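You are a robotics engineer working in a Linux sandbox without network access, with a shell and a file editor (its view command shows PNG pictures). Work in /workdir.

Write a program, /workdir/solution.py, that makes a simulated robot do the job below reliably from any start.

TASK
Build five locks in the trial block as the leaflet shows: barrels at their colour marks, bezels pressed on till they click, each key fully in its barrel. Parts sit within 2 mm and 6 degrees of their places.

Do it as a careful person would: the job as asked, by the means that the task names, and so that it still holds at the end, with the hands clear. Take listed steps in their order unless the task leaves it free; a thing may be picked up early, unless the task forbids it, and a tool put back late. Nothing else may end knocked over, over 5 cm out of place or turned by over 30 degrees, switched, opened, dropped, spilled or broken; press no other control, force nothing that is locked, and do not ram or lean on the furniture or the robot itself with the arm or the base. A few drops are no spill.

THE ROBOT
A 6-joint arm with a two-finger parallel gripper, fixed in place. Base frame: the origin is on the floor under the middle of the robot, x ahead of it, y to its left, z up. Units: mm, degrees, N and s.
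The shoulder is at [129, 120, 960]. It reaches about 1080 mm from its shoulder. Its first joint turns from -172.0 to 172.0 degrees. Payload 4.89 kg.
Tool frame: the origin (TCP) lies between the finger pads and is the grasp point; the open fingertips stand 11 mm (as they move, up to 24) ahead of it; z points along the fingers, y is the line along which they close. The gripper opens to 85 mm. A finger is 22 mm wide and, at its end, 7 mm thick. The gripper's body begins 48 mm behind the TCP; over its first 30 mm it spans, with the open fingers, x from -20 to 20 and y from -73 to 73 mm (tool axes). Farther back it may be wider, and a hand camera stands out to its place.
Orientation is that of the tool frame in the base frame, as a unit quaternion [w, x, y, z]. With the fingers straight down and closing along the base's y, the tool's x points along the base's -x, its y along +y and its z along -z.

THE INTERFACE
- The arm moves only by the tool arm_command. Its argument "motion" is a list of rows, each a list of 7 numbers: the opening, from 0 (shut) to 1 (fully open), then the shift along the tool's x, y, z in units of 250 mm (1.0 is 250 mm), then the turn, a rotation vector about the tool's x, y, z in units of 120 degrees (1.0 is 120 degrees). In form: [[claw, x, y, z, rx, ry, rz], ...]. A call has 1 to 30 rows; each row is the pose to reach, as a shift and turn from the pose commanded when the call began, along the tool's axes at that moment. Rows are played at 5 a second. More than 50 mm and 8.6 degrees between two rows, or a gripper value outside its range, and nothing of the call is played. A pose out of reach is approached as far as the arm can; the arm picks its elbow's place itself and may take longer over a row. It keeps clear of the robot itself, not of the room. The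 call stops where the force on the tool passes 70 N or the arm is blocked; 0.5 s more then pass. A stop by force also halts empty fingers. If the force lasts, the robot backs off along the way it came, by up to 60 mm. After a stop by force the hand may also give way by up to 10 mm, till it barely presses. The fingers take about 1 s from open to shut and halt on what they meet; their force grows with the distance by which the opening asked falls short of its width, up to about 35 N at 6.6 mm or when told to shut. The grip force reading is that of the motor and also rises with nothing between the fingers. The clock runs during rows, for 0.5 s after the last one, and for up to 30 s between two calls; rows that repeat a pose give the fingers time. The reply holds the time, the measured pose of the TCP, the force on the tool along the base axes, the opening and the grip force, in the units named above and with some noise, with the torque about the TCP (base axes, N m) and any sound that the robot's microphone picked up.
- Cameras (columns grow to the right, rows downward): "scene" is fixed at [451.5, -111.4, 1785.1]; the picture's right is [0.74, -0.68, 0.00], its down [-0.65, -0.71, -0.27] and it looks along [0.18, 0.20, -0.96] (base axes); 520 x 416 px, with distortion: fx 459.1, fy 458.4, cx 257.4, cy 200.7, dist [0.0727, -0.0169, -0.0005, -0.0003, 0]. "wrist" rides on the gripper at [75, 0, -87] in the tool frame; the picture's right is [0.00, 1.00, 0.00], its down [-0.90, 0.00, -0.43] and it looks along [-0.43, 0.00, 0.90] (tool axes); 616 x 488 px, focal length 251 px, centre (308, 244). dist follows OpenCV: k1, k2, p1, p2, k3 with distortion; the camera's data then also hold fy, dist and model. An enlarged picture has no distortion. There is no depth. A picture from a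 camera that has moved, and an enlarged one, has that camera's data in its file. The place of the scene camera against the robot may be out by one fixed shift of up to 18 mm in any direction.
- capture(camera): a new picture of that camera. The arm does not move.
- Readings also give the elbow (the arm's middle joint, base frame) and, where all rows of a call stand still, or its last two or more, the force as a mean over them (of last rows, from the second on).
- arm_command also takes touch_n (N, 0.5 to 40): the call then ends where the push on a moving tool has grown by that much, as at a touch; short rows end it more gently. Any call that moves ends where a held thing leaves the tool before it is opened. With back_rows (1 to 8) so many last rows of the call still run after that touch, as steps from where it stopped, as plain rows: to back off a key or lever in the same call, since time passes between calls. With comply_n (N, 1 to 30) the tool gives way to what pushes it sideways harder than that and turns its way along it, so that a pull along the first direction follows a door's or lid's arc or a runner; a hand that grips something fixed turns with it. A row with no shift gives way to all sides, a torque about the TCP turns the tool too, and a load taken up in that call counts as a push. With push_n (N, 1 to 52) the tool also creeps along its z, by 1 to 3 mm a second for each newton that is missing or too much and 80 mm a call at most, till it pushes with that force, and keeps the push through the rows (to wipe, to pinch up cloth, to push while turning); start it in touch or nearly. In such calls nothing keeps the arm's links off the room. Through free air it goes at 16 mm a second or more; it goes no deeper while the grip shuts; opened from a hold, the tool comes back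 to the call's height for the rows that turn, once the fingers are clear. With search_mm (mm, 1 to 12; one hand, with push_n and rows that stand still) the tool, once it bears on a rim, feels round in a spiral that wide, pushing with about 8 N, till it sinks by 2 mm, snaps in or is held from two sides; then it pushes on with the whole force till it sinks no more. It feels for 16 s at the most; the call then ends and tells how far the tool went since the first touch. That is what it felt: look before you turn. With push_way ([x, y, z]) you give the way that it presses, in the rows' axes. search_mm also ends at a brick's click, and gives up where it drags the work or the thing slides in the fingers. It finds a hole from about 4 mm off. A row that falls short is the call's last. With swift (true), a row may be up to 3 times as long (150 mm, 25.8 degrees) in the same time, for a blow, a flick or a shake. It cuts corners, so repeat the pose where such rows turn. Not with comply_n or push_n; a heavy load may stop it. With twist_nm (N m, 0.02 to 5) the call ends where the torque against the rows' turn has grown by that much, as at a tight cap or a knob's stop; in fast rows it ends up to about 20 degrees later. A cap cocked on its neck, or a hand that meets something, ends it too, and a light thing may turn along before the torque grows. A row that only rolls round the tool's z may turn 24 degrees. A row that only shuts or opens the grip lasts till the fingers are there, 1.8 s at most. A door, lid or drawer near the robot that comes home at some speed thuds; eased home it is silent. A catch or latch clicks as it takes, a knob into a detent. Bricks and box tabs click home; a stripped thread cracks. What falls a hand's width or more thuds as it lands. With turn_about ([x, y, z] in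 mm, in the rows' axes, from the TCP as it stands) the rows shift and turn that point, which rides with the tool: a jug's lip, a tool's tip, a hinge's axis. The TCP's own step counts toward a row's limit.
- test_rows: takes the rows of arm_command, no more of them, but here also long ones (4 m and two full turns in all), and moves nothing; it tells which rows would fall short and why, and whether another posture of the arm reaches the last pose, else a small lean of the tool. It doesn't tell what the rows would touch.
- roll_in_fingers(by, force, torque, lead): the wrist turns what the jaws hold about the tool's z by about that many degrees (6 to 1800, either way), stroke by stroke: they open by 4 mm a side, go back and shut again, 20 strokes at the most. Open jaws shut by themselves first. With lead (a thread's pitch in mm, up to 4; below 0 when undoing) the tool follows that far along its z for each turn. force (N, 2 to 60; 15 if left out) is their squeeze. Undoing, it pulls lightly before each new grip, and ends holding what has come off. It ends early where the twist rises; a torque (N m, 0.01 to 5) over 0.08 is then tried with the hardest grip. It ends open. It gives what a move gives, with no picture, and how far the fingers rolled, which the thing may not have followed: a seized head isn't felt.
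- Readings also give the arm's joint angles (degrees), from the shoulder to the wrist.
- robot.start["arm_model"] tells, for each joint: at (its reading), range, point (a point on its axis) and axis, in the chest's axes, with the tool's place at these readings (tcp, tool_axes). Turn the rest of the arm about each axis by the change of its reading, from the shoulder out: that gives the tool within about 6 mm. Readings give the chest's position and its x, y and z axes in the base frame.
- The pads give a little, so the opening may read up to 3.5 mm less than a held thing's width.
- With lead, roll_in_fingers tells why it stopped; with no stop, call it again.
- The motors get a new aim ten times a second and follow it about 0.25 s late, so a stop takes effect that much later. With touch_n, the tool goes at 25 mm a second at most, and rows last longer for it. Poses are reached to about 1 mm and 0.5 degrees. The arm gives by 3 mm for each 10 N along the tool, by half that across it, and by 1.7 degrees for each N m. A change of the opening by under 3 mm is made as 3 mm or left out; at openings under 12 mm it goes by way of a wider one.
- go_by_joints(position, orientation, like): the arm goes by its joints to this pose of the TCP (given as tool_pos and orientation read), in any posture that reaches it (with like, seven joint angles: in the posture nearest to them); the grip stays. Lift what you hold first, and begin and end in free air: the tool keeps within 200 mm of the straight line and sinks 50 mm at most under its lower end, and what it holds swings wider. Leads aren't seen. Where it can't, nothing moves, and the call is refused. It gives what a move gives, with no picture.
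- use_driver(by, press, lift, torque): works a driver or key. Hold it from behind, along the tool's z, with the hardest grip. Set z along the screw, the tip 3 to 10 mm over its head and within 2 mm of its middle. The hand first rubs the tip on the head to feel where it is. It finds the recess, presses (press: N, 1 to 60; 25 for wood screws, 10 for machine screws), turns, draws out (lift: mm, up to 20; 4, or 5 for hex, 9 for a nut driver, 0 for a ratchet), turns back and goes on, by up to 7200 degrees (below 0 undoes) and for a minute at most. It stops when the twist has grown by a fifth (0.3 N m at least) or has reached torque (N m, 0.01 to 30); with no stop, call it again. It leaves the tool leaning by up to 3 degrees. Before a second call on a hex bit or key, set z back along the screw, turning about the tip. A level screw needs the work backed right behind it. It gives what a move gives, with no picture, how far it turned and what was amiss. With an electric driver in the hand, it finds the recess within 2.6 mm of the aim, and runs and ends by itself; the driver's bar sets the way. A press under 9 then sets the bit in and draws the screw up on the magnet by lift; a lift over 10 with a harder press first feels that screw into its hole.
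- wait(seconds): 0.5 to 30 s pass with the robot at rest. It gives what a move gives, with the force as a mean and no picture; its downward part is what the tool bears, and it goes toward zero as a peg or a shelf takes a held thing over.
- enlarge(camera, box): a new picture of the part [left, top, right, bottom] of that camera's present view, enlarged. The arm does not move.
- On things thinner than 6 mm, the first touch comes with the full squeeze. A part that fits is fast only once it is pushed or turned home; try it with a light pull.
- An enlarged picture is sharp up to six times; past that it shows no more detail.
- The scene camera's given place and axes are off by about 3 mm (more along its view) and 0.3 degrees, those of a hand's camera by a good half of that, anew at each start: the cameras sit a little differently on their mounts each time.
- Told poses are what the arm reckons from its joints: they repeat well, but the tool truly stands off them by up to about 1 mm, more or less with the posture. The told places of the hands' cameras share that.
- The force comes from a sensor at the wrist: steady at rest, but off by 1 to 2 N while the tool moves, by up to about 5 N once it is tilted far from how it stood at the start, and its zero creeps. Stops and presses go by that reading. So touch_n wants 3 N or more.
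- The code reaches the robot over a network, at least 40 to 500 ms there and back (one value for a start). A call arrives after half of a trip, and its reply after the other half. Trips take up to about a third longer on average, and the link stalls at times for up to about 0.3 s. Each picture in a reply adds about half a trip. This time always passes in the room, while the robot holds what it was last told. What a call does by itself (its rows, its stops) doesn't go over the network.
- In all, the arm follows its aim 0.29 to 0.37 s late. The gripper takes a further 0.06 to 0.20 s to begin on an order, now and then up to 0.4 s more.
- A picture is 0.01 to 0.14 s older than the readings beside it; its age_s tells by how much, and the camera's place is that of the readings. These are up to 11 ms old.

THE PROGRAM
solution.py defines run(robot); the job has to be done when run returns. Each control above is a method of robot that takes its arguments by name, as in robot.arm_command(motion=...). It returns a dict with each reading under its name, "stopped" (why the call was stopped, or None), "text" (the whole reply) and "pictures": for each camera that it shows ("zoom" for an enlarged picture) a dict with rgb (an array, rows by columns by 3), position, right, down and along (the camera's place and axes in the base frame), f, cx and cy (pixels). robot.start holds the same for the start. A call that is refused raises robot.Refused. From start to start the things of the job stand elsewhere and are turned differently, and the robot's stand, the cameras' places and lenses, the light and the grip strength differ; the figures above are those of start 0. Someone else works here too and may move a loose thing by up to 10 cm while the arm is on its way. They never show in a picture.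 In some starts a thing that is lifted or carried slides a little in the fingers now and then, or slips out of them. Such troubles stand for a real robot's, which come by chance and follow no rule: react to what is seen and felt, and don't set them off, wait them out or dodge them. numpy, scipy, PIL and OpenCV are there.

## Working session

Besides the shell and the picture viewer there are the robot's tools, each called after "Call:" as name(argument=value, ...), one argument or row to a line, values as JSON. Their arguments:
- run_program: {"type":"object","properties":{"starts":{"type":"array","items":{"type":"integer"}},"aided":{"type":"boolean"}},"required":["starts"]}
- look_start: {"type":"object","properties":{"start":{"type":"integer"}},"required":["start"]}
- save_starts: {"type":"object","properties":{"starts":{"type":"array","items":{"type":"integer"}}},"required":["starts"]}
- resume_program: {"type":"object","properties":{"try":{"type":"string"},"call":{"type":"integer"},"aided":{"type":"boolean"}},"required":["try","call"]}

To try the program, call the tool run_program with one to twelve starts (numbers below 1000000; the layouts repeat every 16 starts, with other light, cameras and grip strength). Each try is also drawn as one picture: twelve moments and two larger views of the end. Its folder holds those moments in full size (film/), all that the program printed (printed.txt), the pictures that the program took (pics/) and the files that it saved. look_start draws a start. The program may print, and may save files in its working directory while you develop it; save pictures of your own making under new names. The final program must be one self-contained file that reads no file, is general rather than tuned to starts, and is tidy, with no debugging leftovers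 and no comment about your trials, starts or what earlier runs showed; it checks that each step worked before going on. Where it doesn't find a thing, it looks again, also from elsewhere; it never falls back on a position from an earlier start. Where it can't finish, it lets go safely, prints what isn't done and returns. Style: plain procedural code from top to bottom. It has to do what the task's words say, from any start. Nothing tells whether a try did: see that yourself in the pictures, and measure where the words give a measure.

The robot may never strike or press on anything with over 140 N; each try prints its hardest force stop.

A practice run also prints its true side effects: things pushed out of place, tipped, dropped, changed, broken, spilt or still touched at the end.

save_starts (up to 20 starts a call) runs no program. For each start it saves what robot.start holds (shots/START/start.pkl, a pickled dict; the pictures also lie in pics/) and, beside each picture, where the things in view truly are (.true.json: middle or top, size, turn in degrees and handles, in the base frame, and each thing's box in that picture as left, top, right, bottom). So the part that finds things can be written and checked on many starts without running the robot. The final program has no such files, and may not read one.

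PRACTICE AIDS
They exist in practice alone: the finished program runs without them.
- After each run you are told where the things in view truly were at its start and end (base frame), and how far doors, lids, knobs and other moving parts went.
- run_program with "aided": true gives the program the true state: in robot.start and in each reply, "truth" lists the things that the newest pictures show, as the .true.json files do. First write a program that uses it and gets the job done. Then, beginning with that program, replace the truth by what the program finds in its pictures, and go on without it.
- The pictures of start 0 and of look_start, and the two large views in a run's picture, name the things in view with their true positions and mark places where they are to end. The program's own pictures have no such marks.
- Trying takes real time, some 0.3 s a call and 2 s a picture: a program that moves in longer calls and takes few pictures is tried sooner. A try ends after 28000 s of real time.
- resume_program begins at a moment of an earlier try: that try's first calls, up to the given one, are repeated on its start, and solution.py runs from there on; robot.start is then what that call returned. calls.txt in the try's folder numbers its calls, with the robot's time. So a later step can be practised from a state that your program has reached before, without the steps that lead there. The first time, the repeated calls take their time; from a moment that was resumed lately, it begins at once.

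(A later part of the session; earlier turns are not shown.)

```bash
cd /workdir; wc -l src/*.py; cat mk.sh
```

```text
  100 src/a_head.py
  215 src/b_shapes.py
  170 src/c_fit.py
  195 src/c_motion.py
   56 src/d_marks.py
  237 src/e_search.py
   94 src/f_setup.py
  271 src/g_handle.py
  180 src/h_job.py
 1518 total
#!/bin/sh
cd /workdir; cat src/*.py dev/log.py "$@" > solution.py; python3 -m pyflakes solution.py 2>/dev/null | grep -v "redefinition\|imported but" ; python3 -c "import ast;ast.parse(open('solution.py').read())"
```

```bash
cd /workdir; cat src/a_head.py src/b_shapes.py src/c_fit.py
```

```text
"""Builds five locks in the trial block: housings, barrels, bezels, then keys.

Things are found by fitting the edges of their known shapes to pictures of the
wrist camera. Poses are 4 x 4 matrices in the base frame, in mm and degrees. A
part's frame has its origin in the middle of its top, z up and x along its
grooves, slot or blade.
"""
import functools
import itertools

import cv2
import numpy as np
from scipy import ndimage
from scipy.spatial.transform import Rotation

X, Y, Z = np.eye(3)
HUES = {"red": 0.0, "yellow": 50.0, "green": 132.0, "blue": 223.0}
COLOURS = (*HUES, "white")

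CAMERA_AT = np.array([75.0, 0.0, -87.4])
CAMERA_AXES = np.array([[0, 1, 0], [-0.90358, 0, -0.42842], [-0.42842, 0, 0.90358]])
SIGHT = np.array([-0.08, 0.0, 1.0])    # a line of sight that passes the fingers, in the tool frame
FULL_OPENING = 85.0
ARM_LENGTH, WRIST_ASIDE, WRIST_LINK, WRIST_TO_TCP = 817.0, 133.0, 100.0, 242.0

PITCH = 56.0            # from socket to socket
MARK_AHEAD = 32.2       # from a socket to its colour mark
PLATE_TOP = 14.0        # heights over the table
SOCKET_TOP = 34.0


class Trouble(Exception):
    """The job cannot go on."""


class Mishap(Exception):
    """An attempt went wrong; its arguments are the reason and the points to look at again."""


# ---------------------------------------------------------------- geometry

def unit(v):
    return v / np.maximum(np.linalg.norm(v, axis=-1, keepdims=True), 1e-9)


def frame(axes=np.eye(3), origin=(0, 0, 0)):
    pose = np.eye(4)
    pose[:3, :3], pose[:3, 3] = axes, origin
    return pose


def shift(v):
    return frame(origin=v)


def turn(v):
    return frame(Rotation.from_rotvec(np.asarray(v, float), degrees=True).as_matrix())


def inverse(pose):
    return frame(pose[:3, :3].T, -pose[:3, 3] @ pose[:3, :3])


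def apply(pose, points):
    return np.asarray(points, float) @ pose[:3, :3].T + pose[:3, 3]


def turn_of(pose):
    return Rotation.from_matrix(pose[:3, :3]).as_rotvec(degrees=True)


def angle(a, b):
    return np.degrees(np.arccos(np.clip(unit(a) @ unit(b), -1, 1)))


def heading(v):
    return np.degrees(np.arctan2(v[1], v[0]))


def wrapped(degrees, period=360.0):
    return (degrees + period / 2) % period - period / 2


def lattice(*ticks):
    return np.stack(np.meshgrid(*ticks, indexing="ij"), -1).reshape(-1, len(ticks))


def span(reach, step):
    return np.arange(-np.round(reach / step), np.round(reach / step) + 1) * step


def hand_down(origin, yaw=0.0):
    """The tool with its fingers down; at yaw 0 the camera is on the robot's side."""
    return shift(origin) @ turn(yaw * Z) @ turn(180 * Y)


def fingertip(opening):
    """How far the fingertips stand ahead of the TCP."""
    return np.sqrt(57.15 ** 2 - (opening / 2 - 5) ** 2) - 32.9


# ---------------------------------------------------------------- shapes
# An edge sample is a row: point, tangent, the normals of the two faces that
# meet there, and whether they meet in a crease. A solid is a tube (inner and
# outer radius, bottom, top) or a box (middle, half sizes).

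def edge_rows(points, tangents, first, second, crease):
    columns = np.broadcast_arrays(points, tangents, first, second)
    return np.column_stack([*columns, np.full(len(points), float(crease))])


def line(a, b, first=Z, second=Z, crease=True, step=1.0):
    a, b = np.asarray(a, float), np.asarray(b, float)
    count = max(1, int(np.linalg.norm(b - a) / step))
    points = a + np.outer((np.arange(count) + 0.5) / count, b - a)
    return edge_rows(points, unit(b - a), first, second, crease)


def outline(corners, z, normal=Z):
    ends = [(*c, z) for c in corners]
    return np.vstack([line(a, b, normal, normal) for a, b in zip(ends, ends[1:] + ends[:1])])


def turned(profile, creases):
    """Edges of a body of revolution; its profile (r, z) runs out over the top and down."""
    profile = np.array(profile, float)
    normals = unit(np.diff(profile, axis=0)[:, ::-1] * [-1, 1])
    rows = []
    for i, (r, z) in enumerate(profile[1:-1], 1):
        a = np.linspace(0, 2 * np.pi, int(2 * np.pi * r), endpoint=False)
        out = np.column_stack([np.cos(a), np.sin(a), 0 * a])
        faces = [n[0] * out + n[1] * Z for n in normals[i - 1:i + 1]]
        rows.append(edge_rows(r * out + z * Z, np.cross(Z, out), *faces, i in creases))
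    for (r, top), (r_next, foot), normal in zip(profile, profile[1:], normals):
        if r == r_next and normal[0] > 0 and top - foot > 2:
            for a in np.arange(0, 360, 10):
                out, left, right = (turn((a + d) * Z)[:3, 0] for d in (0, -5, 5))
                rows.append(line(r * out + top * Z, r * out + foot * Z, left, right, False))
    return np.vstack(rows)


def slab(corners, half, rounding=0.0, step=1.0):
    """Edges of a plate with an outline (x, z), clockwise, that reaches from y = -half to half."""
    corners = np.insert(np.array(corners, float), 1, 0, axis=1)
    ahead = np.roll(corners, -1, axis=0)
    normals = unit(np.cross(ahead - corners, Y))
    rows = []
    for a, b, normal, before in zip(corners, ahead, normals, np.roll(normals, 1, axis=0)):
        for side in (Y, -Y):
            inset = half * side - 0.25 * rounding * (side + normal)
            rows.append(line(a + inset, b + inset, normal, side, step=step))
        flat = (half - rounding) * Y
        rows.append(line(a - flat, a + flat, before, normal, not rounding, step))
    return np.vstack(rows)


def box(x0, x1, y0, y1, z0, z1):
    low, high = np.array([x0, y0, z0], float), np.array([x1, y1, z1], float)
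    return (low + high) / 2, np.abs(high - low) / 2


def shape(edges, tubes=(), boxes=(), name="", **facts):
    edges = np.vstack(edges)
    points = edges[:, :3]
    points = points[np.argsort(-np.linalg.norm(points - (points.min(0) + points.max(0)) / 2, axis=1))]
    hull = points[np.unique(np.round(points / 4.5), axis=0, return_index=True)[1]]
    return dict(name=name, edges=edges, hull=hull, tubes=list(tubes), boxes=list(boxes), **facts)


def distance(form, pose, points):
    """Signed distance of points from the solids of a shape."""
    local = (points - pose[:3, 3]) @ pose[:3, :3]
    least = np.full(local.shape[:-1], np.inf)
    r = np.hypot(local[..., 0], local[..., 1])
    gaps = [np.abs(local - middle) - half for middle, half in form["boxes"]]
    gaps += [np.stack([np.maximum(r - outer, inner - r if inner else -np.inf),
                       np.maximum(local[..., 2] - top, foot - local[..., 2])], -1)
             for inner, outer, foot, top in form["tubes"]]
    for gap in gaps:
        outside = np.sqrt((np.maximum(gap, 0) ** 2).sum(-1))
        least = np.minimum(least, outside + np.minimum(gap.max(-1), 0))
    return least


def mirrored(half):
    """A whole outline from its half with x > 0."""
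    return list(half) + [(-x, v) for x, v in reversed(half)]


def fingers(opening):
    """The sides of the fingers that face the wrist camera, in the tool frame."""
    tip, rows, boxes = fingertip(opening), [], []
    for side in (1, -1):
        pad, strip, back, link = side * (opening / 2 + np.array([0, 1.6, 6.6, 12.5]))
        near, far = tip - 38.05, tip - 4.25
        rows += [line((11, y, near), (11, y, far), X, X) for y in (strip, back)]
        rows += [line((11, strip, z), (11, back, z), X, X, step=0.4) for z in (near, far)]
        boxes += [box(-11.5, 11.5, pad - 0.8 * side, back, -60, tip - 3),
                  box(-13, 9, back, link + 3 * side, -60, tip - 8)]
    return shape(rows, boxes=boxes)


@functools.lru_cache(maxsize=None)
def hand_points(opening):
    """Points on the outside of the fingers, the gripper's body and its camera, in the tool frame."""
    tip, pad = fingertip(opening), opening / 2
    levels = [(tip - k, 11, pad + 6.6) for k in (0, 3, 6)]
    levels += [(tip - k, 11, pad + 13) for k in range(9, 36, 4)]
    levels += [(tip - 38, 14, pad + 20), (tip - 45, 14, pad + 31), (tip - 54, 20, pad + 36)]
    levels += [(z, 20, 64 + opening / 9) for z in (-42, -52, -65, -78)]
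    points = []
    for z, x, y in levels:
        half = lattice(np.linspace(-x, x, 7), np.linspace(pad if z > -45 else 5, y, 4), [z])
        points += [half, half * (1, -1, 1)]
    points += [ring(45, z, count=16)[:, :3] for z in range(-80, -200, -20)]
    points.append(CAMERA_AT + lattice(span(20, 10), span(20, 10), (-30, -15, 0, 14)))
    points.append(lattice((-85, -70, -55), span(20, 10), (-135, -110, -90, -72)))
    return np.vstack(points)


def ring(r, z, normal=None, middle=(0, 0), count=12):
    """Samples on a circle, facing along `normal`, else outward."""
    a = np.linspace(0, 2 * np.pi, count, endpoint=False)
    out = np.column_stack([np.cos(a), np.sin(a), 0 * a])
    facing = out if normal is None else normal
    return edge_rows(r * out + (*middle, z), np.cross(Z, out), facing, facing, True)


def rectangle(x0, x1, y0, y1, z):
    return outline([(x0, y0), (x1, y0), (x1, y1), (x0, y1)], z)[::3]


def stepped(steps, holes=(), trim=()):
    """A fixture of boxes (x0, x1, half length, top) with rows of five holes (x, radius, top)."""
    holes = [(x, y, r, top) for x, r, top in holes for y in span(100, 50)]
    rows = [rectangle(x0, x1, -y, y, top) for x0, x1, y, top in steps]
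    rows += [ring(r, top, Z, (x, y), 16) for x, y, r, top in holes]
    return shape([*rows, *trim], boxes=[box(x0, x1, -y, y, 0, top) for x0, x1, y, top in steps], holes=holes)


BORE_ARC = [(6.4 * np.cos(a), 6.4 * np.sin(a)) for a in np.radians(np.linspace(35, 90, 7))]
BORE_HALF = mirrored([(8.2, 3.65), *BORE_ARC[:-1]])
BORE = BORE_HALF + [(-x, -y) for x, y in BORE_HALF]
SLOT = [(3.85, 1.25), (-3.85, 1.25), (-3.85, -1.25), (3.85, -1.25)]
KEY_HEAD = mirrored([(8.6, 0), (10.7, -0.8), (11.6, -3), (12.5, -17.6), (8.5, -23)])
KEY_BLADE = mirrored([(5.1, -23), (5.1, -27), (3.5, -27), (3.5, -34), (2.4, -41.5),
                      (3.5, -45), (2.4, -52.6), (0.2, -56.3)])
KEY_EYE = mirrored([(4.1, -2.4), (4.1, -5.6)])

MARKS = [rectangle(-42.5, -22, y - 17, y + 17, PLATE_TOP) for y in span(2 * PITCH, PITCH)]
BOLTS = [ring(4.5, PLATE_TOP + 2, Z, middle) for middle in lattice((-36, 12), (-152, 152))]
PLATE = stepped([(-48.5, 24.5, 164.5, PLATE_TOP)], trim=MARKS + BOLTS)
TRAY_FLOOR = (-60, 60, 125, 8)
HOLED_TRAY = stepped([TRAY_FLOOR, (18, 52, 120, 19), (-47, -23, 120, 22)],
                     holes=[(35, 10.25, 19), (-35, 6.5, 22)])
KEY_TRAY = stepped([TRAY_FLOOR, (23, 47, 120, 31)])
KEY_ROW = (35.0, 64.4)   # x and height of the keys' tops in their tray
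LEAFLET = shape([line((0, -225, z), (0, 225, z), step=20) for z in span(160, 20) + 160],
                boxes=[box(0, 150, -225, 225, 0, 320)])
LEAFLET_LEAN = turn(24 * Y)

SOCKET = shape(
    [turned([(0, -13.5), (5.7, -13.5), (9.93, -13.5), (9.93, -1.5), (11.33, 0), (14, 0),
             (15, -1), (15, -20), (0, -20)], creases=(1, 3, 4, 5, 6))],
    tubes=[(9.93, 15, -20, -1), (11.33, 14, -2, 0)], name="socket")
HOUSING = shape(
    [turned([(0, 0), (10.7, 0), (11.45, -0.6), (11.45, -2.1), (9.55, -2.1), (9.55, -23.2),
             (8.8, -24), (0, -24)], creases=(1, 2, 3, 6)),
     outline(BORE, 0), outline(BORE, -24, -Z)],
    tubes=[(0, 11.4, -2, -0.6), (0, 9.5, -23.6, 0)], name="housing", length=24.0, radius=11.5,
    skin=np.vstack([ring(9.6, 0, Z, count=24), ring(9.5, -12), ring(8.3, -24, -Z)]))
BARREL_BODY = turned([(0, 0), (6.9, 0), (7.2, -0.6), (7.2, -3.9), (6.2, -3.9), (6.2, -28.2), (5.4, -29),
                      (4, -29), (4, -30.6), (3.5, -30.6), (3.5, -33), (0, -33)], creases=(1, 3, 4))
BARREL = shape(   # the bare metal mirrors the table, so the coloured cap and its slot count thrice
    [BARREL_BODY, *[BARREL_BODY[BARREL_BODY[:, 2] > -4.1]] * 2, *[outline(SLOT, 0)] * 3],
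    tubes=[(0, 7.1, -3.9, -0.2), (0, 6.2, -28.6, 0), (0, 3.5, -33, 0)], name="barrel", length=33.0,
    radius=7.5, skin=np.vstack([ring(4.8, 0, Z, count=24), ring(7.2, -2.2, count=24)]))
BEZEL = shape(
    [turned([(5.93, -1.4), (5.93, 0), (10.5, -0.1), (12.6, -0.9), (13.8, -3), (13.8, -8.6), (13.5, -9.2),
             (12, -9.2), (12, -5.3), (7.3, -5.3), (7.3, -1.4)], creases=(1, 3, 6, 7, 9))],
    tubes=[(12, 13.7, -9, -3), (7.4, 12.5, -5.2, -1), (6, 10, -1.4, -0.1)], name="bezel", length=9.2,
    radius=13.8, skin=np.vstack([ring(8.5, 0, Z, count=24), ring(13.8, -5), ring(10, -5.3, -Z)]))
KEY = shape(
    [slab(KEY_HEAD, 3, rounding=1.0), slab(KEY_BLADE, 1)]
    + [line((a[0], y, a[1]), (b[0], y, b[1]), y / 3 * Y, y / 3 * Y)
       for a, b in zip(KEY_EYE, KEY_EYE[1:] + KEY_EYE[:1]) for y in (3, -3)],
    boxes=[box(-11.4, 11.4, -2.8, 2.8, -19, -0.8), box(-8.5, 8.5, -2.8, 2.8, -22.8, -0.2),
           box(-2.4, 2.4, -1, 1, -53, -22)], name="key", length=56.4, radius=12.5,
    skin=np.vstack([line((-8, 0, 0), (8, 0, 0))]
                   + [line((-8, y, -12), (8, y, -12), y / 3 * Y, y / 3 * Y) for y in (3, -3)]))
PARTS = (HOUSING, BARREL, BEZEL, KEY)



def grip(hold, width, sinks, tilts=span(70, 5), sides=(0, -5, 5, -8.5, 8.5)):
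    """Where a part may be gripped.

    hold: how far under its top. width: what lies between the pads. sinks: how far the fingertips
    may reach past the hold. tilts: of the tool against the part's axis. sides: the pads' offsets.
    """
    return dict(hold=hold, width=width, sinks=sinks, tilts=tilts, sides=sides)


# seat: the height of a part's top over the socket's when it is home. travel: how far it goes in.
# proud: how far short of home it stays till it is pressed. flats: the turns about its axis at
# which it lies squarely between the pads.
FROM_BELOW = np.r_[-180:-84:5, 85:180:5]
HOUSING.update(seat=9.1, travel=15.0, proud=0.0, flats=np.arange(22.5, 360, 45),
               grips=[grip(1.2, 22.9, (5.5, 3.5)), grip(17, 19.1, (4, 1), FROM_BELOW, (0,))])
BARREL.update(seat=13.0, travel=29.0, proud=0.0, flats=np.arange(11.25, 360, 22.5),
              grips=[grip(2.3, 14.5, (3.5, 2)), grip(18, 12.4, (4, 1), FROM_BELOW, (0,))])
BEZEL.update(seat=14.9, travel=6.2, proud=1.3, flats=np.arange(0, 360, 15),
             grips=[grip(5.3, 27.6, (2.2, 1), span(180, 5))])
KEY.update(seat=40.1, travel=29.4, proud=0.0, flats=(90, 270),
           grips=[grip(11, 24.0, (7, 4, 1.8, 0.3), span(120, 5))])

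# ---------------------------------------------------------------- pictures and edge fitting

def view_of(picture, position=None):
    """A picture with its camera's data."""
    u, _, vt = np.linalg.svd([picture["right"], picture["down"], picture["along"]])
    rgb = np.asarray(picture["rgb"], np.uint8)
    return dict(rgb=rgb, axes=u @ vt, f=float(picture["f"]), fields={}, hiders=[],
                at=np.array(picture["position"] if position is None else position, float),
                centre=np.array([picture["cx"], picture["cy"]]) - 0.5)


def project(view, points):
    local = (points - view["at"]) @ view["axes"].T
    return view["f"] * local[..., :2] / np.maximum(local[..., 2:], 1) + view["centre"]


def on_level(view, pixels, z):
    """Where the rays of some pixels meet the height z."""
    flat = (np.asarray(pixels) - view["centre"]) / view["f"]
    rays = flat @ view["axes"][:2] + view["axes"][2]
    return view["at"] + rays * (z - view["at"][2]) / np.minimum(rays[..., 2:], -1e-3)


def in_picture(view, pixels, margin=3):
    return ((pixels > margin) & (pixels < np.array(view["rgb"].shape[1::-1]) - 1 - margin)).all(-1)


def mm_per_pixel(view, point):
    return max((point - view["at"]) @ view["axes"][2], 1) / view["f"]


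def sample(image, pixels):
    """Values of an image at a table of pixels."""
    values = cv2.remap(image, pixels.astype(np.float32), None, cv2.INTER_LINEAR)
    return values.reshape(*pixels.shape[:2], -1)


def toned(view):
    """The picture, smoothed, on a scale on which dark and light edges weigh alike."""
    if "toned" not in view["fields"]:
        tones = 16 * np.sqrt(view["rgb"].astype(np.float32) + 8)
        view["fields"]["toned"] = cv2.GaussianBlur(tones, (0, 0), 0.8)
    return view["fields"]["toned"]


def edge_field(view, shrink, blur):
    """Edge directions as doubled angles, of length 1 on a clear edge."""
    if (shrink, blur) not in view["fields"]:
        small = cv2.resize(toned(view), None, fx=1 / shrink, fy=1 / shrink, interpolation=cv2.INTER_AREA)
        gx, gy = (cv2.Sobel(small, -1, *d) / 8 for d in ((1, 0), (0, 1)))
        xx, yy, xy = (gx * gx).sum(2), (gy * gy).sum(2), (gx * gy).sum(2)
        field = np.dstack([xx - yy, 2 * xy]) / (xx + yy + 14)[..., None]
        view["fields"][shrink, blur] = cv2.GaussianBlur(field, (0, 0), blur) if blur else field
    return view["fields"][shrink, blur]


SIGHT_STEPS = np.array([0.7, 1.3, 2, 3, 4.5, 6, 8, 10, 13, 16, 20, 25, 31, 38, 46, 55])


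def seen_edges(view, form, pose, others=(), most=None):
    """Points and tangents, in the shape's frame, of the edges that this view shows."""
    rows = form["edges"]
    sight = apply(inverse(pose), view["at"]) - rows[:, :3]
    first, second = (sight * rows[:, 6:9]).sum(1) > 0, (sight * rows[:, 9:12]).sum(1) > 0
    rows = rows[(first != second) | (first & (rows[:, 12] > 0))]
    if most:
        rows = rows[np.linspace(0, len(rows) - 1, min(len(rows), most)).astype(int)]
    points = apply(pose, rows[:, :3])
    rays = points[:, None] + SIGHT_STEPS[:, None] * unit(view["at"] - points)[:, None]
    clear = np.ones(len(rows), bool)
    for other, place in [(form, pose), *others, *view["hiders"]]:
        if other is form or distance(other, place, pose[:3, 3]) < 70:
            clear &= (distance(other, place, rays) > -0.15).all(1)
    return rows[clear, :3], rows[clear, 3:6]


def scan(view, form, pose, offsets, grain, blur=0.0, others=(), most=None):
    """How well the edges match with the shape shifted by each offset, and which share is in view.

    Edges along the chief direction and across it count apart, so a straight line scores little.
    """
    points, tangents = seen_edges(view, form, pose, others, most)
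    if len(points) < 8:
        return np.zeros(len(offsets)), np.zeros(len(offsets))
    points = apply(pose, points)
    shrink = max(1, int(round(grain / mm_per_pixel(view, pose[:3, 3]))))
    way = unit(project(view, points + 0.05 * tangents @ pose[:3, :3].T) - project(view, points))
    wanted = np.column_stack([way[:, 1] ** 2 - way[:, 0] ** 2, -2 * way[:, 0] * way[:, 1]])
    lens = np.vstack([view["f"] * view["axes"][:2] + np.outer(view["centre"] + 0.5, view["axes"][2]),
                      shrink * view["axes"][2]])
    here = ((points - view["at"]) @ lens.T).astype(np.float32)
    moved = (offsets @ lens.T).astype(np.float32)
    depth = moved[:, 2:] + here[:, 2]
    u, v = ((moved[:, k:k + 1] + here[:, k]) / depth - 0.5 for k in (0, 1))
    field = edge_field(view, shrink, blur)
    inside = ((u > 0) & (v > 0) & (u < field.shape[1] - 1) & (v < field.shape[0] - 1)).mean(1)
    found = cv2.remap(field, u, v, cv2.INTER_LINEAR).reshape(len(offsets), -1)
    chief = wanted @ wanted.sum(0) > 0
    halves = [(wanted * half[:, None]).ravel() / max(half.sum(), 4) for half in (chief, ~chief)]
    scores = found @ np.float32(halves).T
    return 0.8 * scores.min(1) + 0.2 * scores.max(1), inside


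def match(views, form, pose, offsets=np.zeros((1, 3)), grain=0.25, least=0.6, **options):
    """The mean edge match over the views; where under `least` views show the shape it fades."""
    total = np.zeros((2, len(offsets)))
    for view, first in itertools.product(views, range(0, len(offsets), 8000)):
        total[:, first:first + 8000] += scan(view, form, pose, offsets[first:first + 8000], grain, **options)
    return total[0] / np.maximum(total[1], least)


def nearest_edges(view, pixels, normals, reach):
    """For each pixel the offset along its normal to the best edge within reach, and its weight."""
    steps = span(reach + 1.5, 0.5 if reach < 6 else 1.0)
    across = normals[:, ::-1] * [1, -1]
    lines = pixels[:, None] + steps[:, None] * normals[:, None]
    tones = sum(sample(toned(view), lines + k * across[:, None]) for k in (-1.5, 0, 1.5)) / 3
    slope = np.linalg.norm(tones[:, 4:] - tones[:, :-4], axis=2) / (steps[4] - steps[0])
    before, middle, after = slope[:, :-2], slope[:, 1:-1], slope[:, 2:]
    steps = steps[3:-3]
    merit = ((middle >= before) & (middle > after)) * middle / (middle + 8) * np.exp(-(steps / reach) ** 2)
    best = np.arange(len(pixels)), merit.argmax(1)
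    a, b, c = before[best], middle[best], after[best]
    fine = np.clip(0.5 * (a - c) / np.minimum(a - 2 * b + c, -1e-6), -0.5, 0.5)
    weight = (merit[best] > 0) * in_picture(view, pixels, reach + 2) * b ** 2 / (b ** 2 + 16)
    return steps[best[1]] + fine * (steps[1] - steps[0]), weight


FREE = (20, 20, 20, 30, 30, 30)
UPRIGHT = (20, 20, 20, 0.01, 0.01, 30)
SHIFT_ONLY = (20, 20, 20, 0.01, 0.01, 0.01)


def fit(views, form, pose, reaches, leeway=FREE, others=(), expected=None):
    """Moves a pose till the shape's edges lie on the pictures' edges.

    reaches: how far (mm) edges are looked for in each round. leeway: how far the pose may
    stray from the expected one, along and about the base axes (or as a 6 x 6 stiffness).
    """
    expected = pose if expected is None else expected
    prior = np.asarray(leeway, float) if np.ndim(leeway) == 2 else np.diag(1 / np.square(leeway))
    for reach in reaches:
        slopes, gaps, weights, widths = [np.zeros((0, 6))], [[]], [[]], [[]]
        for view in views:
            points, tangents = seen_edges(view, form, pose, others)
            if len(points) < 8:
                continue
            points = apply(pose, points)
            pixels = project(view, points)
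            way = project(view, points + 0.05 * tangents @ pose[:3, :3].T) - pixels
            normals = unit(way)[:, ::-1] * [1, -1]
            pixel_reach = max(1.6, reach / mm_per_pixel(view, pose[:3, 3]))
            gap, weight = nearest_edges(view, pixels, normals, pixel_reach)
            slope = np.column_stack([((project(view, points + 0.01 * d) - pixels) * normals).sum(1) / 0.01
                                     for d in (X, Y, Z)])
            slopes.append(np.hstack([slope, np.radians(np.cross(points - pose[:3, 3], slope))]))
            gaps.append(gap)
            weights.append(weight / (1 + (pixel_reach / 2.5) ** 2 + (0.3 / mm_per_pixel(view, pose[:3, 3])) ** 2))
            widths.append(np.full(len(gap), pixel_reach / 2.5))
        slopes, gaps, weights, widths = (np.concatenate(a) for a in (slopes, gaps, weights, widths))
        strayed = np.r_[pose[:3, 3] - expected[:3, 3], turn_of(pose @ inverse(expected))]
        step = np.zeros(6)
        for _ in range(4):
            w = weights / (1 + ((gaps - slopes @ step) / widths) ** 2) / 3
            step = np.linalg.solve(slopes.T @ (slopes * w[:, None]) + prior,
                                   slopes.T @ (w * gaps) - prior @ strayed)
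        pose = frame(turn(step[3:])[:3, :3] @ pose[:3, :3], pose[:3, 3] + step[:3])
    return pose
```

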